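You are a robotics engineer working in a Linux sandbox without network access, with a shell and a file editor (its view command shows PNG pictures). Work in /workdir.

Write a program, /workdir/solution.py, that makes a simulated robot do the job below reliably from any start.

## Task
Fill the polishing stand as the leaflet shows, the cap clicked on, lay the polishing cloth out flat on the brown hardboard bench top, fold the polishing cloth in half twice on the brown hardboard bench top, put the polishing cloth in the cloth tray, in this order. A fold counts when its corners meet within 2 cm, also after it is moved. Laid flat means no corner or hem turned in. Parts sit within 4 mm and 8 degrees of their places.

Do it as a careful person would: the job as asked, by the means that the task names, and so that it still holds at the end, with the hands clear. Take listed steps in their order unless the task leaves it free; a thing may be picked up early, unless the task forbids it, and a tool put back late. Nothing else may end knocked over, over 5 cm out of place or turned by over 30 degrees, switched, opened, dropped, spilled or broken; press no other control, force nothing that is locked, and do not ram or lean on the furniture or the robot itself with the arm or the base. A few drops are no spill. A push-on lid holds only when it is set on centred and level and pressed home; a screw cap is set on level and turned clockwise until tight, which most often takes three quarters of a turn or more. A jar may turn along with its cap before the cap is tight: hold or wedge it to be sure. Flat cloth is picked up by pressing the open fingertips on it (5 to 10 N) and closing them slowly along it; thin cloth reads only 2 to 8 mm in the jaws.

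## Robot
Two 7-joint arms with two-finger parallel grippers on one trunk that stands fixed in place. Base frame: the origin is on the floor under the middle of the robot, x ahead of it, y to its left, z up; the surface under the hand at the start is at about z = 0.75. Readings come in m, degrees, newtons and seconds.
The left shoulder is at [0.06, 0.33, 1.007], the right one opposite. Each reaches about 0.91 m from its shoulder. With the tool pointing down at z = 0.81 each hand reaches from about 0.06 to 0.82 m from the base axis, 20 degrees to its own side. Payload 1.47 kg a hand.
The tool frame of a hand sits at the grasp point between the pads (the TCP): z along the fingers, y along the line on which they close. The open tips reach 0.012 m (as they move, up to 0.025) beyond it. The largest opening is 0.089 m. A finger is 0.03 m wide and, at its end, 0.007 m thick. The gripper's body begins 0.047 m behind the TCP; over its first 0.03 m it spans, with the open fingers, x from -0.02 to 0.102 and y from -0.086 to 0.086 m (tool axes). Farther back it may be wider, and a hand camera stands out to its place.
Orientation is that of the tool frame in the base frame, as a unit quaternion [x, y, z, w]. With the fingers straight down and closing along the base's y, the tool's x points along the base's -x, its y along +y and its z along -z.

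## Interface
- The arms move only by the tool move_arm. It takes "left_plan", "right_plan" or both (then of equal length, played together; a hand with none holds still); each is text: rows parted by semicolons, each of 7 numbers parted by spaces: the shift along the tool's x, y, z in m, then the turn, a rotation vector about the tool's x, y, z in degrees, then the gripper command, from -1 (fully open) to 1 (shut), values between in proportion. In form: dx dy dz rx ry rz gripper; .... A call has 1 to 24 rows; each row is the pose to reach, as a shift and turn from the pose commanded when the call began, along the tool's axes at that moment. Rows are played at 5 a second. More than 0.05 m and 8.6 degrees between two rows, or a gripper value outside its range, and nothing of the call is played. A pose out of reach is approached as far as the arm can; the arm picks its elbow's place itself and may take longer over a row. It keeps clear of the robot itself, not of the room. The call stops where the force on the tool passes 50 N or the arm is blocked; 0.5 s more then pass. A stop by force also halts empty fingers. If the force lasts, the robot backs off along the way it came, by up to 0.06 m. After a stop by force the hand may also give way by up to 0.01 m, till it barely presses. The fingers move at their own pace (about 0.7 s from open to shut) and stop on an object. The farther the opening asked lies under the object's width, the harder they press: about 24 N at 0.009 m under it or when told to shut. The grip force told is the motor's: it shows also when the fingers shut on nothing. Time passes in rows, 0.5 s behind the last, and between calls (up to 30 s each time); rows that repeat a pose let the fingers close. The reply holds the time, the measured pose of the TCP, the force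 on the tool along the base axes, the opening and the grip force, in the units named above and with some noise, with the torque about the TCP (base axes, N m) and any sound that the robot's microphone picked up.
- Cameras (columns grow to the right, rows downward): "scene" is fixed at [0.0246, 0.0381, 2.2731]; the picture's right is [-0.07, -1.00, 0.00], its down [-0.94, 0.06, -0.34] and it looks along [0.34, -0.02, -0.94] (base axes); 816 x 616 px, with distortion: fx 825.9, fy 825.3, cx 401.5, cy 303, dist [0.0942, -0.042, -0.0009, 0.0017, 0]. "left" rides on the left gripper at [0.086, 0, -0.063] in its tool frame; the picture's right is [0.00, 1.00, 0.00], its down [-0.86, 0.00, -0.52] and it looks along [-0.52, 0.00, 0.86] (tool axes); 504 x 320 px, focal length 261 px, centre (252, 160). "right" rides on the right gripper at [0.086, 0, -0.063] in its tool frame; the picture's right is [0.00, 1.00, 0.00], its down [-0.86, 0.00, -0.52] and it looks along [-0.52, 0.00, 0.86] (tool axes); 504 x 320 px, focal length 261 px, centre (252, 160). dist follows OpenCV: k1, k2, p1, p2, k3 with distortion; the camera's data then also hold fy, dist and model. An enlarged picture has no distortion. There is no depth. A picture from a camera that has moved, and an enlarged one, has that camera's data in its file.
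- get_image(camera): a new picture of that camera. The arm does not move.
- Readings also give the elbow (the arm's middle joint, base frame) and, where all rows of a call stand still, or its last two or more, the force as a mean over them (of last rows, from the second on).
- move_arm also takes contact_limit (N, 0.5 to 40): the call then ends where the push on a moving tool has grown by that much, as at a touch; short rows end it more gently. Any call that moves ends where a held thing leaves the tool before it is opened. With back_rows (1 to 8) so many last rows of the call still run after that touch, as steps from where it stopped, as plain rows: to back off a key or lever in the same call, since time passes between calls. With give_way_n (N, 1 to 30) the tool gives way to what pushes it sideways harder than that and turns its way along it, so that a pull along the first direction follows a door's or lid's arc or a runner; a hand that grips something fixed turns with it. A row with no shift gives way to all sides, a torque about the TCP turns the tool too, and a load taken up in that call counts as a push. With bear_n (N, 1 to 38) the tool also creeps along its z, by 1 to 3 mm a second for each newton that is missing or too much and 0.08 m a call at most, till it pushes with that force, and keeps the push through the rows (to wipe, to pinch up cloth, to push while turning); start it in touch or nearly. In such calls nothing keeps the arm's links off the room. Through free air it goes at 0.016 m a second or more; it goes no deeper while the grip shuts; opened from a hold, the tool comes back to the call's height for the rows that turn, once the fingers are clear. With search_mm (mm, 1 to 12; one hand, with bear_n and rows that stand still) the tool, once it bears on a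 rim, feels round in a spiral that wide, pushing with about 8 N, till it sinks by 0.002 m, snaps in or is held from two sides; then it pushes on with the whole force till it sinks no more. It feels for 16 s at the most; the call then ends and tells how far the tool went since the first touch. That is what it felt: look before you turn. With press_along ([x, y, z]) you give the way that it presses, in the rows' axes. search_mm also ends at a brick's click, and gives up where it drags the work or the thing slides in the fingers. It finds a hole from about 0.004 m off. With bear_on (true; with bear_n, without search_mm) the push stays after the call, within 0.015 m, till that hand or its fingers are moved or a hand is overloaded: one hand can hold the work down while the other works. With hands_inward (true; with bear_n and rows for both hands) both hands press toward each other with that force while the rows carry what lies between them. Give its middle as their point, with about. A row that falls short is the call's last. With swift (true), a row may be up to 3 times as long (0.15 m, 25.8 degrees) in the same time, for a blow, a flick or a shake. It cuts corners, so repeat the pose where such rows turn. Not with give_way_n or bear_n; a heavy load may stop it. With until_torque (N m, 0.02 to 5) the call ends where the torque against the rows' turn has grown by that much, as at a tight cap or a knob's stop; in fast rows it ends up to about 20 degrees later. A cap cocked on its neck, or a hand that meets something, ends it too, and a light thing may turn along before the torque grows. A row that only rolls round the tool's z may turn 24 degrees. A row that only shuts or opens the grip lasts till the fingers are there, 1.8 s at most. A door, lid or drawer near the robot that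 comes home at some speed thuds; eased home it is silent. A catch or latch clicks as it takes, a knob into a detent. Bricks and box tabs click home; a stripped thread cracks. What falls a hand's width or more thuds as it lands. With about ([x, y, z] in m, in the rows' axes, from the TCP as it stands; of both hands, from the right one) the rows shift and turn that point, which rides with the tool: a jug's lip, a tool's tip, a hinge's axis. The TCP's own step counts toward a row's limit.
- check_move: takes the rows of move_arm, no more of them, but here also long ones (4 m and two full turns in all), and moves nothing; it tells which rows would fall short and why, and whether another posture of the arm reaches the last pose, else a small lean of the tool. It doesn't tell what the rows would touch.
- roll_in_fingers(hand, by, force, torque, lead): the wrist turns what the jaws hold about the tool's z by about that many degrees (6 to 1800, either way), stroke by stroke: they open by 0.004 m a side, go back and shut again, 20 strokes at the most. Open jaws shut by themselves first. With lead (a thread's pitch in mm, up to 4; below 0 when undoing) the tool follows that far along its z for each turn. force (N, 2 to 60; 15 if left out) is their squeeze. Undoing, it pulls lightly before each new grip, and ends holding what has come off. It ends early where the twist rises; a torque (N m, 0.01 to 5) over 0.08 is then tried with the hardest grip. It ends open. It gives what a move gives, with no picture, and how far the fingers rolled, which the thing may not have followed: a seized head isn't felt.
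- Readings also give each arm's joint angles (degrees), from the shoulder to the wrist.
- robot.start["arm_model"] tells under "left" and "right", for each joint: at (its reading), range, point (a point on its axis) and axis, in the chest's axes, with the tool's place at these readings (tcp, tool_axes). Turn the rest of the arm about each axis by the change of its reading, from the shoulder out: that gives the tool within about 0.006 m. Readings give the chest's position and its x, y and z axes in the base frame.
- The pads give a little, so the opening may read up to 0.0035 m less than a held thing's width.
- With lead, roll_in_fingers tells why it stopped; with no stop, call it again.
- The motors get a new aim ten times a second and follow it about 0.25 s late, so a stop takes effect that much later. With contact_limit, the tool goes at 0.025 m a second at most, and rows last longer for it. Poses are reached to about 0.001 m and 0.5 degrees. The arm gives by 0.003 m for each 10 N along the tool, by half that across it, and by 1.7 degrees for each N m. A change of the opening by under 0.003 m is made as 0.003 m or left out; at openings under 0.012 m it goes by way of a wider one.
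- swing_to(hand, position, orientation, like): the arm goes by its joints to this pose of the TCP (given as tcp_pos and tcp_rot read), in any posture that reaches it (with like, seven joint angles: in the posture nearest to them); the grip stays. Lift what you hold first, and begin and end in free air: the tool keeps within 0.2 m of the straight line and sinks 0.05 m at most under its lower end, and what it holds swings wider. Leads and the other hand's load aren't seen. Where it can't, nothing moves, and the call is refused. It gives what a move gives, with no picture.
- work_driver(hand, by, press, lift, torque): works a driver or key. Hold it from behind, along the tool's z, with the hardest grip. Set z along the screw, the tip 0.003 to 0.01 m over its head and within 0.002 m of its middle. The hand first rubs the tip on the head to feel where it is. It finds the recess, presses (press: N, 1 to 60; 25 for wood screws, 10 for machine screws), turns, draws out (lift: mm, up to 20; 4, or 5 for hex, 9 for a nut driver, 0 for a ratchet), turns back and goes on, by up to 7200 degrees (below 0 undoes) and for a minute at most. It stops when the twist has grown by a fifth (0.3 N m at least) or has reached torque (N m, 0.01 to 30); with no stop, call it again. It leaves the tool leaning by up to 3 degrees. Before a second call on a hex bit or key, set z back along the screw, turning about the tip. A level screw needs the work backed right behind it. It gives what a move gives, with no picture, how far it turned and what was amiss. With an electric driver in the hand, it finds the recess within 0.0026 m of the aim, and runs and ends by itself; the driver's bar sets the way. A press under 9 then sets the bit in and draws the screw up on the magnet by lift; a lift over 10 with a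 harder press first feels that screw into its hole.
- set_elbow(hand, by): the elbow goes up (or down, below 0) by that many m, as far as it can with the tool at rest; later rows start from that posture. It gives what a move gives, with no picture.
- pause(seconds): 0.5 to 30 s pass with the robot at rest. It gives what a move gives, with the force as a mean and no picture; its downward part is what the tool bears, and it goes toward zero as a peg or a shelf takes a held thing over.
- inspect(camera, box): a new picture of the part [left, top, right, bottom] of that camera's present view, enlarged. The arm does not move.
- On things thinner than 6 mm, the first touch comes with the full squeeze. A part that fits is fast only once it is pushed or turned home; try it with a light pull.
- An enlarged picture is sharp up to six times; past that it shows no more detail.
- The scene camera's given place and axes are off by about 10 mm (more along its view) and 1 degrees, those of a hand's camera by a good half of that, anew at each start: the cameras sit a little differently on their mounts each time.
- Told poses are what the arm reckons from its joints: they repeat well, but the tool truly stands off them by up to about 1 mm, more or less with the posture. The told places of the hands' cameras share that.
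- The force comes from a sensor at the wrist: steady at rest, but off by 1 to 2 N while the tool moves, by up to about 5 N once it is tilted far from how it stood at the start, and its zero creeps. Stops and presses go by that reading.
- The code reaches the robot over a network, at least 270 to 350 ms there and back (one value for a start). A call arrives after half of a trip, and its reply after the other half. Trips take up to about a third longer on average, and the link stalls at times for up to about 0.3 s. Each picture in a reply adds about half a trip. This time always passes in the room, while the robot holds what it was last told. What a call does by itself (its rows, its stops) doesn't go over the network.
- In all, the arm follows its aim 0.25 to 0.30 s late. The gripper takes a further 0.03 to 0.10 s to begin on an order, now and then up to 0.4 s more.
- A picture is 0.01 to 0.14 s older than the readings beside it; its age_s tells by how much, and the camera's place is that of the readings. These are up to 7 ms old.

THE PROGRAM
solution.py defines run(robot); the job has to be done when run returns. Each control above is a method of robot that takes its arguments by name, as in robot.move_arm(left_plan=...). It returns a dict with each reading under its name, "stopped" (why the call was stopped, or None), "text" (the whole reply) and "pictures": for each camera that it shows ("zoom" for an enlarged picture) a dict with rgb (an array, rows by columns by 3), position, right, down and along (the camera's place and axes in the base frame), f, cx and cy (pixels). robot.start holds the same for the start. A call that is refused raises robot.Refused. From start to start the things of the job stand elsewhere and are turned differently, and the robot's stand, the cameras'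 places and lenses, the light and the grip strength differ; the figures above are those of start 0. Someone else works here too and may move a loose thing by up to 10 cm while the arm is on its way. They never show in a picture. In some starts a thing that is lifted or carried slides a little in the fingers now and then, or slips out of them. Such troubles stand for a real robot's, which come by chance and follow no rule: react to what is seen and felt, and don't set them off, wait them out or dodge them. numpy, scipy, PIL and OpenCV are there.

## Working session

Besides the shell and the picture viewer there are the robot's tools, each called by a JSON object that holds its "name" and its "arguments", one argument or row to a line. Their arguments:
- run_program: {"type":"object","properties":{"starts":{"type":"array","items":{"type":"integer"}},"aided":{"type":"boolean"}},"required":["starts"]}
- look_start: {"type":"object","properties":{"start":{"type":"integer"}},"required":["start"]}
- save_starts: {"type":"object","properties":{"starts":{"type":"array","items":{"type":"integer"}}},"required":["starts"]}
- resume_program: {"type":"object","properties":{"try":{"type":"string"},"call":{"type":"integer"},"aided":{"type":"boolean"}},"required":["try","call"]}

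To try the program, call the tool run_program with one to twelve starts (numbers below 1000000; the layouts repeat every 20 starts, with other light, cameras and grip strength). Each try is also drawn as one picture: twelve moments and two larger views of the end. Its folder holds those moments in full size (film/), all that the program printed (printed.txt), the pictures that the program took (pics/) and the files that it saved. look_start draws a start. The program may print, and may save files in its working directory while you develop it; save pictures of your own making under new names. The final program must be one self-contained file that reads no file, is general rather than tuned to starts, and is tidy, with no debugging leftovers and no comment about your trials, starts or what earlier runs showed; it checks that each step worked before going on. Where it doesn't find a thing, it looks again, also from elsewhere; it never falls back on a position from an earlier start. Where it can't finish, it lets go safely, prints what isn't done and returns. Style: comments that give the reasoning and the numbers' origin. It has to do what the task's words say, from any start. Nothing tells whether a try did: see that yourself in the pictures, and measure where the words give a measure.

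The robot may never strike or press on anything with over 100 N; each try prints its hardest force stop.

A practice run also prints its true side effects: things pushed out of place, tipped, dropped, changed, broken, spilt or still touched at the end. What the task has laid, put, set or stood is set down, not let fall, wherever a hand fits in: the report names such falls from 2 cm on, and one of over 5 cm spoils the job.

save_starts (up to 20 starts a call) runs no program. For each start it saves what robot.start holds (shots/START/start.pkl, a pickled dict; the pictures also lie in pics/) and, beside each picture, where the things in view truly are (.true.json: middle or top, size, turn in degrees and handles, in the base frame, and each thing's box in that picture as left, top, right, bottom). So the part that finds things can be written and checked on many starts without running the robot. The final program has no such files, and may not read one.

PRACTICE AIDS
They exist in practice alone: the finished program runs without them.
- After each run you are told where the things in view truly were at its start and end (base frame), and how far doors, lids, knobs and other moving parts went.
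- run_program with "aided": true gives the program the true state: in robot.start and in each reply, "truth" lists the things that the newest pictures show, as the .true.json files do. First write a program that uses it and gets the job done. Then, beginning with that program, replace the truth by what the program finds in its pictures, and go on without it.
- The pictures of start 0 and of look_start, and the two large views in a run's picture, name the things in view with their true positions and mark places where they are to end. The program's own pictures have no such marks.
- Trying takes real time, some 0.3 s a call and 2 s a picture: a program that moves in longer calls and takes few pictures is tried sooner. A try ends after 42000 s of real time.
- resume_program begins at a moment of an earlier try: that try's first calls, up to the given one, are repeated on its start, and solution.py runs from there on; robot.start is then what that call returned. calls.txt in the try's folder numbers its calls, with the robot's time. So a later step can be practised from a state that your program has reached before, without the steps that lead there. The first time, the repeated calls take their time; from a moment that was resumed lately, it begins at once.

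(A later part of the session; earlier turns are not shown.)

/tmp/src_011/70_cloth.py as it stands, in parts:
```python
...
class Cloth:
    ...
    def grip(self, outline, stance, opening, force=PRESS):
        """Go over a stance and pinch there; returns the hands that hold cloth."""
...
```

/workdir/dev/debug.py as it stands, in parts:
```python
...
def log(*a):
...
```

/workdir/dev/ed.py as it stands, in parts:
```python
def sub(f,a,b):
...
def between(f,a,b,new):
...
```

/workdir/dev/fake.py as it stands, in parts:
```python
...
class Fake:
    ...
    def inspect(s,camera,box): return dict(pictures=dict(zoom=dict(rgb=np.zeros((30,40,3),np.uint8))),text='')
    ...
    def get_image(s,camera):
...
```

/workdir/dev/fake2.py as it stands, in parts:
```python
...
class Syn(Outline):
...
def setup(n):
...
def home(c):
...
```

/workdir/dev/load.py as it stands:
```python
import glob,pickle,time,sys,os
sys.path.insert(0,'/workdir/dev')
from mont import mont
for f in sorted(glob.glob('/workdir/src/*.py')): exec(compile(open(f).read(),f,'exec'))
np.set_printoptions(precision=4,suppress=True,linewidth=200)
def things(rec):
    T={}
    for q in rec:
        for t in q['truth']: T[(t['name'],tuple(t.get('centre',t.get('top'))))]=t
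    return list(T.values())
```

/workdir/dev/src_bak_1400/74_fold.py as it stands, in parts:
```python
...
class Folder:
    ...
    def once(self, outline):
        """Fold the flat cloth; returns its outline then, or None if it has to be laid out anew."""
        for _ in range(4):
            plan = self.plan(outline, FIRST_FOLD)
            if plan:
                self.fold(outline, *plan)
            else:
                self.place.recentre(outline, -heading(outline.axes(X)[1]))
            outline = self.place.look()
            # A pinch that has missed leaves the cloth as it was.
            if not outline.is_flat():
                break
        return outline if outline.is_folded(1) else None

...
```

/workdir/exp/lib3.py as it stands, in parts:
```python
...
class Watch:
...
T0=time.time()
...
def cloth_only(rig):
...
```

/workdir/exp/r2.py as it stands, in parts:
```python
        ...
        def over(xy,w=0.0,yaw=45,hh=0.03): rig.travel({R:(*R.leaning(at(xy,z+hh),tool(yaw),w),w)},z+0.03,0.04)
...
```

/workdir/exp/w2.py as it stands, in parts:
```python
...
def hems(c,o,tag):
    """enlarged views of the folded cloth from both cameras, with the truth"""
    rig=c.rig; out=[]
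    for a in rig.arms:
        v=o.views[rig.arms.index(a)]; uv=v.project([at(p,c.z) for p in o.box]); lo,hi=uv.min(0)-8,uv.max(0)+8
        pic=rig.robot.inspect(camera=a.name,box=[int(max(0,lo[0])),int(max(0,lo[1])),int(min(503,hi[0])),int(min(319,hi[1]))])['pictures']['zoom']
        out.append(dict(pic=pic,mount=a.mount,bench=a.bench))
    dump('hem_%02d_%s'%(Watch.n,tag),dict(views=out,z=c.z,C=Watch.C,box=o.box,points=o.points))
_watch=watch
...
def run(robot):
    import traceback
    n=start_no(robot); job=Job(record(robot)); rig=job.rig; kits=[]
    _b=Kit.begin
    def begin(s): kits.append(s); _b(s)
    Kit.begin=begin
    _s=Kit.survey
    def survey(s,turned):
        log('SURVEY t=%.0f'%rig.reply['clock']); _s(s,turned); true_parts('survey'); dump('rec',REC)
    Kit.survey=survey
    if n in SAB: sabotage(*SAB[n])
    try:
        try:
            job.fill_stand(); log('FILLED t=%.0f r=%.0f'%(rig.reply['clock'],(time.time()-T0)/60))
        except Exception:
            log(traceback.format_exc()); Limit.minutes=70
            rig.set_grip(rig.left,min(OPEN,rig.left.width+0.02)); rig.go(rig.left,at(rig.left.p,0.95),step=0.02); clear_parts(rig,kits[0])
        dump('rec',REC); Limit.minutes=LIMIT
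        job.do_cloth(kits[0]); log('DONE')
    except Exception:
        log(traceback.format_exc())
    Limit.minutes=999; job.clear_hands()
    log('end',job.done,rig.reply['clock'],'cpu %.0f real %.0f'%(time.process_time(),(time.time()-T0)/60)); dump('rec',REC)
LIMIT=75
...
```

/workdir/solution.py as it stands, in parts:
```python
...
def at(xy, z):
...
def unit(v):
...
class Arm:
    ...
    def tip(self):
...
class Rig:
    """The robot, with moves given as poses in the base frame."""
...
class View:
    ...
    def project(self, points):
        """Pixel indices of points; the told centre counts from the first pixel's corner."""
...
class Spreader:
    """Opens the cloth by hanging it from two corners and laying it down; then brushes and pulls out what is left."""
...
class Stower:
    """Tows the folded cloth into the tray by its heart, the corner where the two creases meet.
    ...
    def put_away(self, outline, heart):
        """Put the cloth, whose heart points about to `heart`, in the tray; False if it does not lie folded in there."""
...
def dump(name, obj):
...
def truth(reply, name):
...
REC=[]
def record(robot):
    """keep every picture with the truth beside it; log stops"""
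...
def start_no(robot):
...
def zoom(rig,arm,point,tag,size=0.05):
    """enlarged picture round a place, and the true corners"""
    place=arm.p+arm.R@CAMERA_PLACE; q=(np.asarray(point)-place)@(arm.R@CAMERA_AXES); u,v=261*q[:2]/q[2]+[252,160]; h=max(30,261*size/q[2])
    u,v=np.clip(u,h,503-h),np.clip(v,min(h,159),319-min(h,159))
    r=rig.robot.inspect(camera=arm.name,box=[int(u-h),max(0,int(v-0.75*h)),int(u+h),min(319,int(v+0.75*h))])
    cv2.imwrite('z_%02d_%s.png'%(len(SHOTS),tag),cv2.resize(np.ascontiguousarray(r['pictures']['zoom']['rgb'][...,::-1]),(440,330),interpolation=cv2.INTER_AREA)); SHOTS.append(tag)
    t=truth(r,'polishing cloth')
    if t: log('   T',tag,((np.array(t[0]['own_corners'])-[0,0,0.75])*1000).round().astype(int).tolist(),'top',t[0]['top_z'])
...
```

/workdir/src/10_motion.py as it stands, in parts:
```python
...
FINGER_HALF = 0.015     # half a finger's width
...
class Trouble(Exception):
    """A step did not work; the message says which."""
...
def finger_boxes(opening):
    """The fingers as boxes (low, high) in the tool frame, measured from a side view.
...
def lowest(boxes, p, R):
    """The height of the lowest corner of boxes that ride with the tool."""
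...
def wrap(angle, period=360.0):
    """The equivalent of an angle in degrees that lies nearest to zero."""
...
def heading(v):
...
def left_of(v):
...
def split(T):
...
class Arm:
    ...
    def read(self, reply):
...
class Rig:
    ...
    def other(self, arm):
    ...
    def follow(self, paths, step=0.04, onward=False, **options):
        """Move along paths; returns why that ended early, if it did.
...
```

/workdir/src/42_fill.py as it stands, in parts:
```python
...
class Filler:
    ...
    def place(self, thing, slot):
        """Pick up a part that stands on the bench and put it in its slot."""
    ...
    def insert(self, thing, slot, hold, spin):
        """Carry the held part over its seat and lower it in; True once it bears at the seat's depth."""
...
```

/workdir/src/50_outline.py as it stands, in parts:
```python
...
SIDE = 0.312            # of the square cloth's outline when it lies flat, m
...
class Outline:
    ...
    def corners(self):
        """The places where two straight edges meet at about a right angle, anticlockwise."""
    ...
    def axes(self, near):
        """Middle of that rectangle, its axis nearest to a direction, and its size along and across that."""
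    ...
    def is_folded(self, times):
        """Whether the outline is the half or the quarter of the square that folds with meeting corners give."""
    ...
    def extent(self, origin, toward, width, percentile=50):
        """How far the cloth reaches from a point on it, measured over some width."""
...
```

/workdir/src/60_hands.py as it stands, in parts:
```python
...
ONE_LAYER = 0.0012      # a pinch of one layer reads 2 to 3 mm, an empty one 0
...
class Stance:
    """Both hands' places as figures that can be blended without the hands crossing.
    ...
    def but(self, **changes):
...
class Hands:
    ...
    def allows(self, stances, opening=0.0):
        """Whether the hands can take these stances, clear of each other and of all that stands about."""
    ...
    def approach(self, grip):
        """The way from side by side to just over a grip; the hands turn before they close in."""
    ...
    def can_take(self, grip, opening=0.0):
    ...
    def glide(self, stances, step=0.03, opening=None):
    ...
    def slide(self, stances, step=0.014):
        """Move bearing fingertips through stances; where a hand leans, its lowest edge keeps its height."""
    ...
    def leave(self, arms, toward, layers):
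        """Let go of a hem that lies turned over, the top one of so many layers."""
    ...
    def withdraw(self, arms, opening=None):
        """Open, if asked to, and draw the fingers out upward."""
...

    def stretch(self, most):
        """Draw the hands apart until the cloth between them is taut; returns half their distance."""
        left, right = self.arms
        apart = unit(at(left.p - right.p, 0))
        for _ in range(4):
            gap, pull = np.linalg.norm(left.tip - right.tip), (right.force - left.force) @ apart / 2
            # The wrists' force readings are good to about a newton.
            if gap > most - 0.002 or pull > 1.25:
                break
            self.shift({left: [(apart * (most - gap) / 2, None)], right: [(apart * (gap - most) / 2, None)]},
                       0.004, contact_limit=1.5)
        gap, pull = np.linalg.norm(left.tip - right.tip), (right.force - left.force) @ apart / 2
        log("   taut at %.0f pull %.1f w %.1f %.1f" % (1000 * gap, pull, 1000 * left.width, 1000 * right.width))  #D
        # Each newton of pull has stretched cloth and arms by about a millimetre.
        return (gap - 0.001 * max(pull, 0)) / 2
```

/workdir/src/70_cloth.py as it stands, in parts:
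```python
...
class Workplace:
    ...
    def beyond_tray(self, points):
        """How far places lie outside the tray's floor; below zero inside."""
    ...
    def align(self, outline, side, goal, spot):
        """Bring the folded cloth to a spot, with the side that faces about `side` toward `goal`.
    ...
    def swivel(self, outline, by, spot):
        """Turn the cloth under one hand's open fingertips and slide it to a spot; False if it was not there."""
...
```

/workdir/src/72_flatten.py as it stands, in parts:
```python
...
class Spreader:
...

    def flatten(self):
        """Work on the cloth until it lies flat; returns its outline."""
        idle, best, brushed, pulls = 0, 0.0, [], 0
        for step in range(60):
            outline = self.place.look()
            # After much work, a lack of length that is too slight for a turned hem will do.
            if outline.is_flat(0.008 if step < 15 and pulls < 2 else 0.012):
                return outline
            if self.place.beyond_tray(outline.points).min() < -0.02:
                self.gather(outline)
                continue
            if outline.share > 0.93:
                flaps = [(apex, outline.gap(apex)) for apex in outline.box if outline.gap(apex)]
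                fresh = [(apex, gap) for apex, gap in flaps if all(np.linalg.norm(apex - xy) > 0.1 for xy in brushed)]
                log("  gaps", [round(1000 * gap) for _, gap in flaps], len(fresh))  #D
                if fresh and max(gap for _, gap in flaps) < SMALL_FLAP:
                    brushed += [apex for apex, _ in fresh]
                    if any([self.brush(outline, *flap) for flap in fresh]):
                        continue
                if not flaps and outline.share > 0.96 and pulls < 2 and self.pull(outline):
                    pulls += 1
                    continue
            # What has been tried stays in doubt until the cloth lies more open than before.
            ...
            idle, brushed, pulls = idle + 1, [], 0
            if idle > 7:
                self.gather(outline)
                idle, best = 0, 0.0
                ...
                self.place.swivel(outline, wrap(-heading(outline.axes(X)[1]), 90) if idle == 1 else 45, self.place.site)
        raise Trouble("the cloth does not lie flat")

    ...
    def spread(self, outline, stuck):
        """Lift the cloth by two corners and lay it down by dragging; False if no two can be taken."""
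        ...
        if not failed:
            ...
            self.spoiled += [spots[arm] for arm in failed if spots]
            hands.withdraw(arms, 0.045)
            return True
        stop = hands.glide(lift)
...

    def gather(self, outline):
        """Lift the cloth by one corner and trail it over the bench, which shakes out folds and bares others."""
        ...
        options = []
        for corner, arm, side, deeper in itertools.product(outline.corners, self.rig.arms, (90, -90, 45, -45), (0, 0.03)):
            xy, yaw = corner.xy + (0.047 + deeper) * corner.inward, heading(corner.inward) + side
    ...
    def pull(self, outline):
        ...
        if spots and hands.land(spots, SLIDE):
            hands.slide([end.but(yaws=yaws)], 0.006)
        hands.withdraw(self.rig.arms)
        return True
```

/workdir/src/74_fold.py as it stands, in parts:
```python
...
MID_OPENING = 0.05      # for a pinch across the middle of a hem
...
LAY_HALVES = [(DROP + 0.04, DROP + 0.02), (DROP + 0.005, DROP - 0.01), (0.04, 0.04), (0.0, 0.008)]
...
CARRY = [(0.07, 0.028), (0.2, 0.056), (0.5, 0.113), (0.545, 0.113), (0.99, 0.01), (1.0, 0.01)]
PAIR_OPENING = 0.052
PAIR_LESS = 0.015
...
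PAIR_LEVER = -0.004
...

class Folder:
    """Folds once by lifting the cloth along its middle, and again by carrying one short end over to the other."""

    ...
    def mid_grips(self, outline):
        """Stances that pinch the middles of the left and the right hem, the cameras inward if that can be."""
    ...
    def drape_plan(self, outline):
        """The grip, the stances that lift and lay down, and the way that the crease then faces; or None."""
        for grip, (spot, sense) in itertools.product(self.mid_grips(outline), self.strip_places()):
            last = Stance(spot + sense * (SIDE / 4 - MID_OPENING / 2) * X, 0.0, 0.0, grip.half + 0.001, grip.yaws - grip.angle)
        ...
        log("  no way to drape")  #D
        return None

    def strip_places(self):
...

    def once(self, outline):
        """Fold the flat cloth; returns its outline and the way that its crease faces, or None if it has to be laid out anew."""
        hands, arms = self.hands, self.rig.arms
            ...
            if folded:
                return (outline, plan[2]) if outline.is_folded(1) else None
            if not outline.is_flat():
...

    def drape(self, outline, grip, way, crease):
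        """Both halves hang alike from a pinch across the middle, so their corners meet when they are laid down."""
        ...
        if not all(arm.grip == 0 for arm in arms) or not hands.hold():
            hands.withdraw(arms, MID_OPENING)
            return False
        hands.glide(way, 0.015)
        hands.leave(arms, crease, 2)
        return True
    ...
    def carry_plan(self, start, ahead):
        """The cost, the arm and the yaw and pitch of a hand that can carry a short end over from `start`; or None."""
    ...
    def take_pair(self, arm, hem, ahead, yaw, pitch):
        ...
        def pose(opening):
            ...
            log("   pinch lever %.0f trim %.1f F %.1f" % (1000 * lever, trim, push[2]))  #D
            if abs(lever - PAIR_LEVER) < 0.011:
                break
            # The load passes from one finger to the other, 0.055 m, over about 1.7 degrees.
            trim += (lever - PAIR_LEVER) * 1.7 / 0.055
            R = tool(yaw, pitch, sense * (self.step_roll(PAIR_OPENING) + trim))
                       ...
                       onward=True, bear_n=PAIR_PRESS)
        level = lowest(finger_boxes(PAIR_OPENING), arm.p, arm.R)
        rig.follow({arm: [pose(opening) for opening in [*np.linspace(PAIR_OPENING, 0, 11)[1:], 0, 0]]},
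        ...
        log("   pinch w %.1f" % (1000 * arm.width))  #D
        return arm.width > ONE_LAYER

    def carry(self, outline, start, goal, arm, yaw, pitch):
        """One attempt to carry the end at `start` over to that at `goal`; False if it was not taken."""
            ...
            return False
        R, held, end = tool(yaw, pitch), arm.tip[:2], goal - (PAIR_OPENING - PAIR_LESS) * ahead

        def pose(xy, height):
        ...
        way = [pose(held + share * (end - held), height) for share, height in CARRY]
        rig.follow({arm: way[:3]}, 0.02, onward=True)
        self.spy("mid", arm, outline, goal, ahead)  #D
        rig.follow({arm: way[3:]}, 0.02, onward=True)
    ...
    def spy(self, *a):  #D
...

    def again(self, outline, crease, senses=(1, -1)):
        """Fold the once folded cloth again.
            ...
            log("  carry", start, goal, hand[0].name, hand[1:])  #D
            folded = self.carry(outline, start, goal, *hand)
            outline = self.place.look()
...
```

```bash
cd /workdir && cat > /tmp/e.py <<'E'
import sys; sys.path.insert(0,'dev')
from ed import *
F='src/74_fold.py'
between(F,'PAIR_OPENING = 0.052','class Folder:','''PAIR_OPENING = 0.05     # for a pinch of both layers from their edge
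PAIR_RIDGE = 0.039      # the length of cloth that it takes up
PAIR_STEP = 0.0023      # what two layers measure under a pressing fingertip
PAIR_PRESS = 9.0
SQUEEZES = [0.0]


''')
between(F,'        for grip, (spot, sense) in itertools.product(self.mid_grips(outline), self.strip_places()):','    def once(','''        for spot, grip in itertools.product(self.strip_places(), self.mid_grips(outline)):
            last = Stance(spot + (SIDE / 4 - MID_OPENING / 2) * X, 0.0, 0.0, grip.half + 0.001, grip.yaws - grip.angle)
            way = [grip.but(height=0.05), grip.but(height=LAY_HALVES[0][1])] + [
                last.but(middle=last.middle - far * X, height=height) for far, height in LAY_HALVES]
            if self.hands.can_take(grip, MID_OPENING) and self.hands.allows(way + [last.but(middle=last.middle + 0.05 * X)]):
                log("  drape to", spot - self.place.site, grip.yaws, grip.pitches)  #D
                return grip, way
        log("  no way to drape")  #D
        return None

    def strip_places(self):
        """Middles for the once folded cloth; first those where a hand can best carry either end over."""
        site = self.place.site

        def cost(spot):
            plans = [self.carry_plan(spot - ahead * SIDE / 2, ahead) for ahead in (Y, -Y)]
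            return sum(plan[0] if plan else 9 for plan in plans) + 4 * abs(spot[0] - 0.44)

        return sorted((site - back * X for back in np.arange(0, site[0] - self.place.edge - SIDE / 4 - 0.03, 0.02)), key=cost)

''')
sub(F,'"""The grip, the stances that lift and lay down, and the way that the crease then faces; or None."""','"""The grip and the stances that lift the cloth and lay it down with its crease on the far side; or None."""')
sub(F,'returns its outline and the way that its crease faces, or None if','returns its outline, or None if')
sub(F,'return (outline, plan[2]) if outline.is_folded(1) else None','return outline if outline.is_folded(1) else None')
sub(F,'def drape(self, outline, grip, way, crease):','def drape(self, outline, grip, way):')
sub(F,'            hands.withdraw(arms, MID_OPENING)\n','            hands.retreat(grip, MID_OPENING)\n')
sub(F,'hands.leave(arms, crease, 2)','hands.leave(arms, X, 2)')
sub(F,'abs(lever - PAIR_LEVER) < 0.011','abs(lever) < 0.009')
sub(F,'(lever - PAIR_LEVER) * 1.7','lever * 1.7')
between(F,'        level = lowest(finger_boxes(PAIR_OPENING), arm.p, arm.R)','        return arm.width > ONE_LAYER','''        for goal in SQUEEZES:
            level = lowest(finger_boxes(arm.grip), arm.p, arm.R)
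            rig.follow({arm: [pose(opening) for opening in [*np.linspace(arm.grip, goal, 11)[1:], goal, goal]]},
                       onward=True, bear_n=PAIR_PRESS)
            log("   pinch w %.1f" % (1000 * arm.width))  #D
''')
sub(F,'goal - (PAIR_OPENING - PAIR_LESS) * ahead','goal - PAIR_RIDGE * ahead')
sub(F,'''        rig.follow({arm: way[:3]}, 0.02, onward=True)
''','''        self.spy("pinch", arm, outline, goal, ahead)  #D
        rig.follow({arm: way[:2]}, 0.02, onward=True)
        self.spy("lift", arm, outline, goal, ahead)  #D
        rig.follow({arm: way[2:3]}, 0.02, onward=True)
''')
between(F,'    def again(','        return None\n'*0+'            folded = self.carry(','''    def again(self, outline, sense):
        """Fold the once folded cloth again, carrying an end to the left if `sense` is 1, else to the right.

        Returns its outline and the way to the corner where the creases meet, or None like `once`.
        """
        crease = X
        for _ in range(4):
            middle, crease, _, _ = outline.axes(crease)
            ahead = sense * left_of(crease)
            start = middle - ahead * outline.extent(middle, -ahead, 2 * FINGER_HALF, 90)
            goal = middle + ahead * outline.extent(middle, ahead, 2 * FINGER_HALF)
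            plan = self.carry_plan(start, ahead)
            if not plan:
                log("  no way to fold")  #D
                outline, crease = self.place.align(outline, crease, -crease, self.strip_places()[0])
                continue
            hand = plan[1:]
            log("  carry", start, goal, hand[0].name, hand[1:])  #D
''')
H='src/60_hands.py'
sub(H,'    def stretch(self, most):','''    def retreat(self, grip, opening):
        """Give up a grip and go back by the way in, on which the hands are known to miss each other."""
        self.withdraw(self.arms, opening)
        self.glide(self.approach(grip)[-2::-1], 0.04, opening)

    def stretch(self, most):''')
L='src/72_flatten.py'
sub(L,'            hands.withdraw(arms, 0.045)\n','            hands.retreat(grip, 0.045)\n')
sub(L,'''            hands.slide([end.but(yaws=yaws)], 0.006)
        hands.withdraw(self.rig.arms)
''','''            hands.slide([end.but(yaws=yaws)], 0.006)
        hands.retreat(start.but(yaws=yaws), 0.0)
''')
sub(L,'''    def flatten(self):
        """Work on the cloth until it lies flat; returns its outline."""
        idle, best, brushed, pulls = 0, 0.0, [], 0
''','''    def flatten(self, loose=None):
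        """Work on the cloth until it lies flat; returns its outline.

        If it has been folded, `loose` is the way from its middle to its own corners.
        """
        idle, best, brushed, pulls, self.spoiled = 0, 0.0, [], 0, []
''')
sub(L,'''            if self.place.beyond_tray(outline.points).min() < -0.02:
                self.gather(outline)
                continue
''','''            if step == 0 and loose is not None:
                if outline.share < 0.45:
                    self.gather(outline, sorted(outline.corners, key=lambda corner: -corner.xy @ loose)[:1])
                    continue
                idle, best = 1, outline.share
            if self.place.beyond_tray(outline.points).min() < -0.02:
                self.gather(outline, outline.corners)
                continue
''')
between(L,'            if idle > 7:','        raise Trouble("the cloth does not lie flat")','''            if idle <= 7 and self.spread(outline, idle > 1):
                continue
            if idle > 7 or outline.share < 0.3 or (idle > 1 and outline.share < 0.6):
                self.gather(outline, outline.corners)
                idle, best = 0, 0.0
            else:
                self.place.swivel(outline, wrap(-heading(outline.axes(X)[1]), 90) if idle == 1 else 45, self.place.site)
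''')
sub(L,'def gather(self, outline):','def gather(self, outline, corners):')
sub(L,'itertools.product(outline.corners, self.rig.arms, (90, -90, 45, -45), (0, 0.03))','itertools.product(corners, self.rig.arms, (90, -90, 45, -45), (0, 0.03))')
E
cat dev/ed.py; python3 /tmp/e.py; sed -n '/def again/,$p' src/74_fold.py; cat dev/fake3.py; cat dev/debug.py
```

```text
def sub(f,a,b):
    f='/workdir/'+f; s=open(f).read(); assert a in s,(f,a[:60]); open(f,'w').write(s.replace(a,b,1))
def between(f,a,b,new):
    f='/workdir/'+f; s=open(f).read(); i=s.index(a); j=s.index(b,i) if b else len(s); open(f,'w').write(s[:i]+new+s[j:])
    def again(self, outline, sense):
        """Fold the once folded cloth again, carrying an end to the left if `sense` is 1, else to the right.

        Returns its outline and the way to the corner where the creases meet, or None like `once`.
        """
        crease = X
        for _ in range(4):
            middle, crease, _, _ = outline.axes(crease)
            ahead = sense * left_of(crease)
            start = middle - ahead * outline.extent(middle, -ahead, 2 * FINGER_HALF, 90)
            goal = middle + ahead * outline.extent(middle, ahead, 2 * FINGER_HALF)
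            plan = self.carry_plan(start, ahead)
            if not plan:
                log("  no way to fold")  #D
                outline, crease = self.place.align(outline, crease, -crease, self.strip_places()[0])
                continue
            hand = plan[1:]
            log("  carry", start, goal, hand[0].name, hand[1:])  #D
            folded = self.carry(outline, start, goal, *hand)
            outline = self.place.look()
            if folded:
                return (outline, unit(crease + unit(start - goal))) if outline.is_folded(2) else None
            if not outline.is_folded(1):
                break
        return None
exec(open('/workdir/dev/fake2.py').read().split("if __name__")[0])
for n in map(int,sys.argv[1:]):
    c=setup(n); home(c); st=Stower(c); to=unit(c.tray.T[:2,3]-c.site)
    o=Syn(c.site,0.08,0.08,heading(to)+45+5)
    start=c.site+0.088*to; way=st.trail(start,to); arm=c.right
    end=way[-1]; mid=end[0]-0.088*direction(end[1]); sq=[mid+0.113*direction(end[1]+90*k) for k in range(4)]
    res=[]
    log=lambda *a:res.append(a)
    r0=c.rig.robot.rows; st.stow(o,to)
    spin=res[0][1]
    P=[st.pose(xy,tool(y+spin),h,0) for xy,y,h in way]
    print(n,'site',c.site.round(2),'tray',c.tray.T[:2,3].round(2),res[0],'beyond %.0f'%(1000*c.beyond_tray(np.array(sq)).max()),'tw %.0f'%max(abs(arm.twist(*p)) for p in P),'reach',all(arm.bends(*p) for p in P),'lean %.0f'%max(np.degrees(np.arccos(-p[1][2,2])) for p in P),'room %.0f'%(1000*min(c.hands.room(*p,0) for p in P)),'open',arm.grip,'stand %.0f'%(1000*min(np.linalg.norm(c.stand.cloud[:,:2]-(xy-0.2*direction(y)),axis=1).min() for xy,y,h in way)),'rows',c.rig.robot.rows-r0)
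import pickle, os, time
np.set_printoptions(precision=4, suppress=True, linewidth=200)
def dump(name, obj):
    pickle.dump(obj, open(name + '.pkl', 'wb'))
def truth(reply, name):
    return [t for t in reply.get('truth', []) if t['name'] == name]
def show(arm, tag=''):
    print(tag, arm.name, 'p', arm.p, 'yaw %.1f' % heading(arm.R[:, 0]), 'z', arm.R[:, 2], 'w %.4f' % arm.width, 'F', arm.force, 'q', arm.joints)
class Timed:
    def __init__(s, robot): s.r=robot; s.start=robot.start; s.Refused=robot.Refused; s.log=[]; s.clock=0
    def __getattr__(s, n):
        f=getattr(s.r,n)
        def g(**k):
            t=time.time(); r=f(**k); c=r.get('clock',s.clock)
            s.log.append((n,round(time.time()-t,1),round(c-s.clock,1))); s.clock=c
            return r
        return g
_log = open('log.txt', 'w')
def log(*a):
    print(*a, file=_log); _log.flush()
def show(arm, tag=''):
    log(tag, arm.name, 'p', arm.p, 'yaw %.1f' % heading(arm.R[:, 0]), 'w %.4f' % arm.width, 'F', arm.force, 'q', arm.joints.round().astype(int))
def resume_start(robot):
    """a resumed program's start lacks the arm model"""
    if 'arm_model' not in robot.start:
        robot.start['arm_model'] = pickle.load(open('/workdir/shots/0/start.pkl', 'rb'))['arm_model']
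        if 'left_tcp_pos' not in robot.start:
            robot.start.update(robot.pause(seconds=0.5))
def cloth_truth(robot, tag, camera='scene'):
    r = robot.get_image(camera=camera); c = truth(r, 'polishing cloth')
    if c: log(tag, 'own', c[0]['own_corners'], 'open', c[0]['lies_open'], 'top', c[0]['top_z'], {k:v for k,v in c[0].items() if k not in ('own_corners','lies_open','top_z','name','corners')})
    return (c[0] if c else None), r

REC=[]
def record(robot):
    """keep every picture with the truth beside it; log stops"""
    look, play = Rig.look, Rig.play
    class Tap:
        def __init__(s): s.start=robot.start; s.Refused=robot.Refused; s.n=0; s.last=None
        def __getattr__(s, name):
            f=getattr(robot,name)
            def g(**k):
                try: r=f(**k)
                except robot.Refused as e:
                    log('   REFUSED',name,e); raise
                s.n+=1; s.last=r
                if r.get('stopped') and 'contact_limit' not in k and 'search_mm' not in k: log('   STOP call',s.n,r['stopped'][:110])
                if 'heard' in r.get('text',''): log('   HEARD call',s.n,r.get('heard'),[l for l in r['text'].split('\n') if 'heard' in l])
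                return r
            return g
    tap=Tap()
    def look2(rig, arm):
        v=look(rig,arm); r=tap.last
        REC.append(dict(n=tap.n,arm=arm.name,pic=r['pictures'][arm.name],w=arm.width,truth=r.get('truth',[]),mount=arm.mount.copy(),bench=arm.bench))
        return v
    Rig.look=look2
    return tap

START_NO={(0.444, 0.3534): 0, (0.4466, 0.2643): 1, (0.3981, 0.3147): 2, (0.4156, 0.4625): 3, (0.2696, 0.6718): 4, (0.382, 0.2616): 5, (0.3504, 0.4794): 6, (0.4366, 0.459): 7, (0.3668, 0.4252): 8, (0.4635, 0.4424): 9, (0.4086, 0.2178): 10, (0.3868, 0.2539): 11, (0.4096, 0.4556): 12, (0.3576, 0.2939): 13, (0.3585, 0.293): 14, (0.4745, 0.3374): 15, (0.4254, 0.4139): 16, (0.4508, 0.2736): 17, (0.4539, 0.4523): 18, (0.3817, 0.262): 19}
KNOWN={9: ([0.0035, -0.0018, 0.0229, -0.0064, 0.0025, -0.0015], [0.0024, 0.0001, 0.0194, -0.0029, 0.0046, 0.0081], [0.5843, 0.4941, 0.7499]), 8: ([0.0027, -0.0024, 0.0037, 0.0023, -0.0011, -0.0001], [0.0043, 0.0018, 0.005, -0.0115, 0.0068, 0.0024], [0.635, 0.5453, 0.7493]), 7: ([-0.0069, 0.0035, -0.004, -0.0045, -0.0096, 0.0035], [-0.0011, -0.0082, -0.0055, 0.008, -0.0088, 0.0033], [0.5349, 0.5437, 0.7496]), 1: ([0.0038, -0.0044, 0.0007, -0.0043, 0.0072, 0.0057], [0.0012, -0.0053, 0.0081, 0.0004, 0.0001, -0.0174], [0.5834, 0.3451, 0.7503]), 0: ([0.0001, 0.004, -0.0035, -0.0121, 0.0007, -0.0014], [-0.0038, 0.0015, 0.0036, 0.0011, -0.0076, 0.0024], [0.5847, 0.3448, 0.7503]), 5: ([-0.0018, -0.0022, 0.0058, 0.0114, 0.0087, 0.0011], [-0.0042, 0.0005, 0.0047, 0.002, 0.0036, 0.0105], [0.5856, 0.3452, 0.7506]), 2: ([0.0001, -0.0001, 0.0092, 0.0046, -0.0127, -0.0071], [0.0027, 0.0049, 0.0024, -0.0055, -0.0057, 0.003], [0.5341, 0.3951, 0.7504]), 11: ([0.0013, -0.001, 0.0083, 0.0016, -0.0007, -0.0066], [0.0041, -0.0022, -0.0041, -0.0076,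 -0.0023, 0.0016], [0.634, 0.3455, 0.7501]), 4: ([-0.0006, 0.0042, 0.0036, 0.0008, 0.0077, 0.0074], [-0.0035, -0.0016, -0.002, -0.001, -0.0031, 0.0107], [0.6362, 0.394, 0.7498]), 10: ([-0.0005, 0.0011, 0.0034, 0.0008, -0.006, -0.0057], [-0.0009, 0.0022, 0.0077, 0.0023, 0.0063, 0.0046], [0.6351, 0.3458, 0.7503]), 6: ([0.0034, -0.003, -0.0003, 0.0078, 0.011, -0.0148], [-0.0006, -0.0074, 0.0115, -0.0095, -0.0021, -0.0025], [0.6358, 0.5457, 0.7504]), 12: ([0.0015, 0.0035, 0.0174, -0.0057, 0.0011, 0.0021], [-0.0002, -0.001, -0.0016, -0.0039, 0.0112, -0.0158], [0.5848, 0.4443, 0.7506])}
def start_no(robot):
    p=np.array(robot.start['left_tcp_pos'][:2]); return min(START_NO.items(),key=lambda e:np.linalg.norm(p-e[0]))[1]
```

```bash
cd /workdir && cat dev/fake2.py | head -70; ls shots
```

```text
"""kinematic dry run with a synthetic cloth outline: checks planning for every layout"""
import sys,os,pickle,time
exec(open('/workdir/dev/load.py').read())
log=print
from scipy.spatial.transform import Rotation as Ro
class Fake:
    class Refused(Exception): pass
    def __init__(s,n):
        s.start=pickle.load(open('/workdir/shots/%d/start.pkl'%n,'rb')); s.s=dict(s.start); s.s.update(stopped=None,text=''); s.rows=0
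    def move_arm(s,**k):
        for a in('left','right'):
            if a+'_plan' in k:
                rows=np.array([[float(x) for x in r.split()] for r in k[a+'_plan'].split(';')]); prev=np.zeros(7)
                for r in rows:
                    assert np.linalg.norm(r[:3]-prev[:3])<=0.05 and np.degrees((Ro.from_rotvec(np.radians(r[3:6]))*Ro.from_rotvec(np.radians(prev[3:6])).inv()).magnitude())<=8.6 and abs(r[6])<=1,(r,prev); prev=r
                R=Ro.from_quat(s.s[a+'_tcp_rot']); s.s[a+'_tcp_pos']=s.s[a+'_tcp_pos']+R.apply(r[:3]); s.s[a+'_tcp_rot']=(R*Ro.from_rotvec(np.radians(r[3:6]))).as_quat()
                s.s[a+'_width']=max(0.0065,(1-r[6])/2*0.089)
        s.rows+=len(rows)+4
        return dict(s.s)
class Syn(Outline):
    def __init__(o,c,hx,hy,yaw):
        ch=Chart(c-0.4,c+0.4,0.001); P=c+rectangle([0,0],hx,hy,0)[:,:2]@turn(UP,yaw)[:2,:2].T
        class V:
            clear=1.0
            def mask(v,k): return 0.0
            def sample(v,im,pts):
                m=cv2.fillConvexPoly(np.zeros(ch.shape,np.float32),(ch.pixel(P)*16).round().astype(np.int32),1,shift=4)
                v.k=getattr(v,'k',0)+1
                return np.ones(ch.shape,np.float32) if v.k==1 else 1-m
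        Outline.__init__(o,[V()],ch,0.75)
def setup(n):
    b,t,_=pickle.load(open('/workdir/dev/layouts.pkl','rb'))[n]; b=np.array(b[:2])
    rig=Rig(Fake(n)); bench=Bench(); P=bench.chart.points(0)
    bench.top=((np.abs(P[...,0]-b[0])<0.37)&(np.abs(P[...,1]-b[1])<0.64)).astype(np.uint8); bench.inland=cv2.distanceTransform(np.pad(bench.top,1),cv2.DIST_L2,5)[1:-1,1:-1]*0.002
    stand=Thing(STAND,frame(at(b+[-0.065,0.335],0.75)))
    leaf=np.array([at(b+[0.06+h/2,y],0.75+h) for y in np.linspace(0.07,0.52,45) for h in np.arange(0,0.27,0.01)])
    bench.leaflet=leaf; c=Workplace(rig,bench,stand,np.concatenate([stand.cloud,moved(stand.T@frame(at(RING,0.02)),BOTTLE.cloud),leaf]))
    global find_fixture
    find_fixture=lambda *a:(frame(at(t['centre'],0.75),turn(UP,t['yaw'])),1.0)
    c.find_tray([]); c.choose_site(); c.in_place=lambda *a:True
    return c
def home(c):
    c.rig.travel({a:(*camera_pose(at(c.site+s*0.14*Y,1.2),0,24),OPEN) for a,s in((c.left,1),(c.right,-1))},0.9,ROW_STEP)
if __name__=='__main__':
  for n in map(int,sys.argv[1:]):
    print('=====',n); c=setup(n); home(c); o=Syn(c.site,0.156,0.156,3); sp=Spreader(c); fo=Folder(c); st=Stower(c)
    def T(name,f):
        t=time.process_time(); r0=c.rig.robot.rows; r=f(); print(' ->',name,r,'cpu %.1fs rows %d'%(time.process_time()-t,c.rig.robot.rows-r0)); home(c)
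    for spoil in (-1,1):
        sp.spoiled=[c.site+[spoil*0.156,y] for y in(-0.156,0.156)]; T('spread',lambda:sp.spread(o,False))
    T('brush',lambda:[sp.brush(o,a,0.02) for a in o.box])
    T('pull',lambda:sp.pull(o))
    for s in (1,-1):
      T('fold1 %d'%s,lambda:(lambda p:p and fo.fold(o,1,*p))(fo.plan(o,1,(s,))))
      o2=Syn(c.site,0.156,0.08,2)
      T('fold2 %d'%s,lambda:(lambda p:p and fo.fold(o2,2,*p))(fo.plan(o2,2,(s,))))
0
1
10
11
12
13
14
15
16
17
18
19
2
3
4
5
6
7
8
9
```

```bash
cd /workdir && python3 - <<'E'
import pickle,glob,json
L=pickle.load(open('dev/layouts.pkl','rb')); print(sorted(L)); print(L[0])
for n in (14,17,19):
    for f in glob.glob('shots/%d/pics/*scene*.true.json'%n):
        d=json.load(open(f)); d=d if isinstance(d,list) else d.get('things',d)
        print(n,[(t['name'],t.get('centre'),t.get('yaw')) for t in d if any(w in t['name'] for w in('bench','tray','stand'))])
E
cat > dev/fake4.py <<'E'
exec(open('/workdir/dev/fake2.py').read().split("if __name__")[0])
for n in map(int,sys.argv[1:]):
    log=lambda *a:None
    c=setup(n); home(c); fo=Folder(c); o=Syn(c.site,0.156,0.156,3); t=time.process_time(); res=[]
    log=lambda *a:res.append(a)
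    p=fo.drape_plan(o)
    if not p: print(n,'NO',c.site); continue
    spot=c.site+res[-1][1]; P=[fo.carry_plan(spot-a*SIDE/2,a) for a in(Y,-Y)]
    print(n,'site',c.site.round(2),'spot',spot.round(2),res[-1][2:],[q and (round(q[0],2),q[1].name,round(q[2]),q[3]) for q in P],'cpu %.1f'%(time.process_time()-t))
E
python3 dev/build.py exp/lib3.py >/dev/null; cat dev/load.py; python3 dev/fake4.py 0 1 2 3 4 5 6 7 8 9 10 11 12 13 15 16 18
```

```text
[0, 1, 2, 3, 4, 5, 6, 7, 8, 9, 10, 11, 12, 13, 15, 16, 18, 19]
(array([0.65, 0.01]), {'name': 'cloth tray', 'centre': [0.58, -0.373, 0.765], 'size': [0.23, 0.23, 0.03], 'yaw': -126.0, 'tilt': 0, 'foot_top_z': [0.75, 0.78], 'box': [524, 211, 685, 339]}, {'name': 'polishing cloth', 'centre': [0.49, 0.036, 0.77], 'corners': [[0.587, -0.031, 0.765], [0.566, 0.107, 0.752], [0.341, 0.056, 0.751], [0.384, -0.024, 0.776]], 'top_z': 0.813, 'own_corners': [[0.58, 0.094, 0.751], [0.581, -0.023, 0.751], [0.522, -0.059, 0.751], [0.341, 0.056, 0.751]], 'lies_open': 0.32, 'box': [354, 294, 445, 424]})
14 [('brown hardboard bench top', None, -90.0), ('polish tray', None, -63.0), ('polishing stand', [0.585, 0.345, 0.769], -90.0)]
17 [('brown hardboard bench top', None, -90.0), ('polish tray', None, -96.0), ('polishing stand', [0.685, 0.395, 0.769], -90.0)]
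19 [('brown hardboard bench top', None, -90.0), ('polish tray', None, -75.0), ('polishing stand', [0.535, 0.395, 0.769], -90.0), ('cloth tray', [0.471, -0.352, 0.765], -75.0)]
import glob,pickle,time,sys,os
sys.path.insert(0,'/workdir/dev')
from mont import mont
for f in sorted(glob.glob('/workdir/src/*.py')): exec(compile(open(f).read(),f,'exec'))
np.set_printoptions(precision=4,suppress=True,linewidth=200)
def things(rec):
    T={}
    for q in rec:
        for t in q['truth']: T[(t['name'],tuple(t.get('centre',t.get('top'))))]=t
    return list(T.values())
0 site [0.5 0. ] spot [0.44 0.  ] (array([-86.9901,  93.0099]), array([0., 0.])) [(np.float64(0.73), 'right', 0, 0), (np.float64(0.71), 'left', 0, 0)] cpu 1.4
1 site [0.5  0.03] spot [0.44 0.03] (array([-86.9901,  93.0099]), array([0., 0.])) [(np.float64(0.74), 'left', 0, 0), None] cpu 1.4
2 site [0.46 0.05] spot [0.42 0.05] (array([-86.9901,  93.0099]), array([0., 0.])) [(np.float64(0.71), 'left', 0, 0), (np.float64(0.64), 'left', 0, 0)] cpu 1.4
3 site [0.47 0.12] spot [0.41 0.12] (array([-86.9901,  93.0099]), array([0., 0.])) [(np.float64(0.64), 'left', 0, 0), (np.float64(0.55), 'left', 0, 0)] cpu 2.0
4 site [0.56 0.06] spot [0.46 0.06] (array([-86.9901,  93.0099]), array([0., 0.])) [(np.float64(0.72), 'left', 0, 0), (np.float64(0.65), 'left', 0, 0)] cpu 1.5
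5 site [0.5  0.04] spot [0.42 0.04] (array([-86.9901,  93.0099]), array([0., 0.])) [(np.float64(0.73), 'left', 0, 0), (np.float64(0.66), 'left', 0, 0)] cpu 1.3
6 site [0.52 0.23] spot [0.44 0.23] (array([-86.9901,  93.0099]), array([0., 0.])) [(np.float64(0.56), 'left', 0, 0), (np.float64(0.5), 'left', 0, 0)] cpu 2.3
7 site [0.47 0.2 ] spot [0.45 0.2 ] (array([-86.9901,  93.0099]), array([0., 0.])) [(np.float64(0.59), 'left', 0, 0), (np.float64(0.51), 'left', 0, 0)] cpu 3.1
8 site [0.52 0.23] spot [0.44 0.23] (array([-86.9901,  93.0099]), array([0., 0.])) [(np.float64(0.56), 'left', 0, 0), (np.float64(0.5), 'left', 0, 0)] cpu 2.3
9 site [0.5 0.2] spot [0.42 0.2 ] (array([-86.9901,  93.0099]), array([0., 0.])) [None, (np.float64(0.49), 'left', 0, 0)] cpu 1.4
10 site [ 0.56 -0.01] spot [ 0.46 -0.01] (array([-86.9901,  93.0099]), array([0., 0.])) [(np.float64(0.72), 'right', 0, 0), (np.float64(0.73), 'left', 0, 0)] cpu 1.3
11 site [0.56 0.01] spot [0.46 0.01] (array([-86.9901,  93.0099]), array([0., 0.])) [(np.float64(0.74), 'right', 0, 0), (np.float64(0.71), 'left', 0, 0)] cpu 1.4
12 site [0.5  0.11] spot [0.44 0.11] (array([-86.9901,  93.0099]), array([0., 0.])) [(np.float64(0.67), 'left', 0, 0), (np.float64(0.59), 'left', 0, 0)] cpu 1.7
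13 site [0.46 0.07] spot [0.44 0.07] (array([-86.9901,  93.0099]), array([0., 0.])) [(np.float64(0.7), 'left', 0, 0), (np.float64(0.62), 'left', 0, 0)] cpu 1.4
15 site [0.46 0.04] spot [0.42 0.04] (array([-86.9901,  93.0099]), array([0., 0.])) [(np.float64(0.72), 'left', 0, 0), (np.float64(0.65), 'left', 0, 0)] cpu 1.3
16 site [0.47 0.18] spot [0.43 0.18] (array([-86.9901,  93.0099]), array([0., 0.])) [(np.float64(0.59), 'left', 0, 0), None] cpu 2.7
18 site [0.59 0.08] spot [0.55 0.08] (array([-86.9901,  93.0099]), array([0., 0.])) [(np.float64(0.75), 'left', 0, 0), (np.float64(0.69), 'left', 0, 0)] cpu 1.6
```

```bash
cd /workdir && cat > /tmp/e.py <<'E'
import sys; sys.path.insert(0,'dev')
from ed import *
F='src/74_fold.py'
between(F,'            return sum(plan[0] if plan else 9','    def once(','''            return sum(plan[0] if plan else 9 for plan in plans) + 4 * abs(spot[0] - 0.44) + 8 * abs(spot[1] - site[1])

        spots = itertools.product(np.arange(0, site[0] - self.place.edge - SIDE / 4 - 0.03, 0.02), (0, 0.02, -0.02))
        return sorted((site + [-back, aside] for back, aside in spots), key=cost)[:6]

    @staticmethod
    def skew(outline):
        """How far the flat cloth's far hem lies to the left of its near one."""
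        middle, ahead, _, _ = outline.axes(X)
        near, far = np.split(np.array(sorted(outline.quad, key=lambda xy: xy @ ahead)), 2)
        along = unit(sum(max(hem, key=lambda xy: xy @ left_of(ahead)) - hem.mean(axis=0) for hem in (near, far)))
        return (far.mean(axis=0) - near.mean(axis=0)) @ along

''')
E
python3 /tmp/e.py
cat > exp/c1.py <<'E'
class Late(Exception): pass
LIMIT=85
def hems(c,o,tag):
    rig=c.rig; out=[]
    for a in rig.arms:
        v=o.views[rig.arms.index(a)]; uv=v.project([at(p,c.z) for p in o.box]); lo,hi=uv.min(0)-8,uv.max(0)+8
        pic=rig.robot.inspect(camera=a.name,box=[int(max(0,lo[0])),int(max(0,lo[1])),int(min(503,hi[0])),int(min(319,hi[1]))])['pictures']['zoom']
        out.append(dict(pic=pic,mount=a.mount,bench=a.bench))
    dump('hem_%02d_%s'%(Watch.n,tag),dict(views=out,z=c.z,C=Watch.C,box=o.box,points=o.points))
_watch=watch
def watch(s,o):
    tag=Watch.tag; _watch(s,o); Watch.o=o
    if Watch.C is not None and tag in('drape','carry','swivel','stow') and o.share<0.62:
        D=np.sort(spatial.distance.pdist(Watch.C))*1000; Watch.gap=D[-1]
        log('  GAPS',tag,'#%d'%Watch.n,'half',o.is_folded(1),'quarter',o.is_folded(2),D.round(),'xy',np.sort(spatial.distance.pdist(Watch.C[:,:2])*1000).round())
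        if tag in('drape','carry'): hems(s,o,tag)
    if (time.time()-T0)/60>LIMIT and tag not in('drape','carry','stow'): raise Late()
    return o
def fold_spy(s,tag,arm,o,goal,ahead):
    Watch.w.append('%s %.1f'%(tag,1000*arm.width))
    if tag in('lift','last'):
        r=s.rig.robot.get_image(camera=arm.name); t=truth(r,'polishing cloth')
        if t:
            C=np.array(t[0]['own_corners']); A=np.array([ahead,left_of(ahead)])
            log('   T',tag,'w %.1f'%(1000*arm.width),'tip',np.round(1000*A@(arm.tip[:2]-goal)),np.c_[1000*(C[:,:2]-goal)@A.T,1000*C[:,2]-750].round().astype(int).tolist())
        cv2.imwrite('z_%02d_%s.png'%(Watch.n+1,tag),r['pictures'][arm.name]['rgb'][...,::-1])
Folder.spy=fold_spy
def run(robot):
    import traceback
    n=start_no(robot); rig=Rig(record(robot)); stowed=False; loose=None
    try:
        c=cloth_only(rig); sp,f,st=Spreader(c),Folder(c),Stower(c)
        for cycle in range(20):
            t=rig.reply['clock']; k=Watch.n
            o=sp.flatten(loose); log('FLAT cycle',cycle,'steps',Watch.n-k,'took %.0f'%(rig.reply['clock']-t),'call',rig.robot.n)
            skew=f.skew(o); C0=Watch.C.copy(); o=f.once(o); loose=-X
            if not o: log('RESULT drape failed'); continue
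            C=Watch.C; m,crease,_,_=o.axes(X); order=np.argsort(C0[:,0]); top,bottom=order[:2],order[2:]
            out=[1000*((C[bottom,:2]@v).max()-(C[top,:2]@v).max()) for v in(left_of(crease),-left_of(crease))]
            sense=-1 if out[0]>out[1] else 1
            SQUEEZES[:]=[0.0] if max(out)>6 or (n+cycle)%2 else [0.008,PAIR_OPENING,0.0]
            Watch.w=[]; call=rig.robot.n; r=f.again(o,sense)
            log('RESULT skew %.1f out L%.0f R%.0f sense %d squeezes %d'%(1000*skew,*out,sense,len(SQUEEZES)//2+1),*Watch.w,'GAP %.0f'%Watch.gap,'ok',bool(r),'#%d'%Watch.n,'call',call)
            loose=-r[1] if r else unit(sense*Y-X)
            if r and Watch.gap<22 and not stowed:
                stowed=True; log('STOWED',st.put_away(*r),'GAP %.0f'%Watch.gap); loose=None
    except Exception:
        log(traceback.format_exc())
    log('end',rig.reply['clock'],'cpu %.0f real %.0f'%(time.process_time(),(time.time()-T0)/60)); dump('rec',REC)
E
python3 dev/build.py exp/lib3.py exp/c1.py && python3 dev/fake4.py 1 9 16 18 && python3 -m pyflakes solution.py 2>/dev/null | head; grep -n "def cloth_only" -A6 exp/lib3.py; sed -n '/def rigid/,/^$/p' src/40_kit.py
```

```text
1 site [0.5  0.03] spot [0.44 0.05] (array([-86.9901,  93.0099]), array([0., 0.])) [(np.float64(0.72), 'left', 0, 0), (np.float64(0.66), 'left', 0, 0)] cpu 3.3
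9 site [0.5 0.2] spot [0.42 0.2 ] (array([-86.9901,  93.0099]), array([0., 0.])) [None, (np.float64(0.49), 'left', 0, 0)] cpu 4.3
16 site [0.47 0.18] spot [0.43 0.2 ] (array([-86.9901,  93.0099]), array([0., 0.])) [(np.float64(0.57), 'left', 0, 0), (np.float64(0.49), 'left', 0, 0)] cpu 7.2
18 site [0.59 0.08] spot [0.51 0.1 ] (array([-86.9901,  93.0099]), array([0., 0.])) [(np.float64(0.71), 'left', 0, 0), (np.float64(0.64), 'left', 0, 0)] cpu 3.8
55:def cloth_only(rig):
56-    rig.swing(rig.right,np.array([0.35,-0.35,1.10]),tool(0,0))
57-    bench=Bench(); kit=Kit(rig,bench); kit.begin(); clear_parts(rig,kit)
58-    c=Workplace(rig,bench,kit.stand,np.concatenate([kit.stand.cloud,moved(kit.stand.T@frame(at(RING,0.02)),BOTTLE.cloud),bench.leaflet]))
59-    c.begin(); return c
    def rigid(self, *without):
        """Points on the stand, the parts and the leaflet."""
        return np.concatenate([thing.cloud for thing in [self.stand] + self.parts if thing not in without]
                              + [self.bench.leaflet])
```

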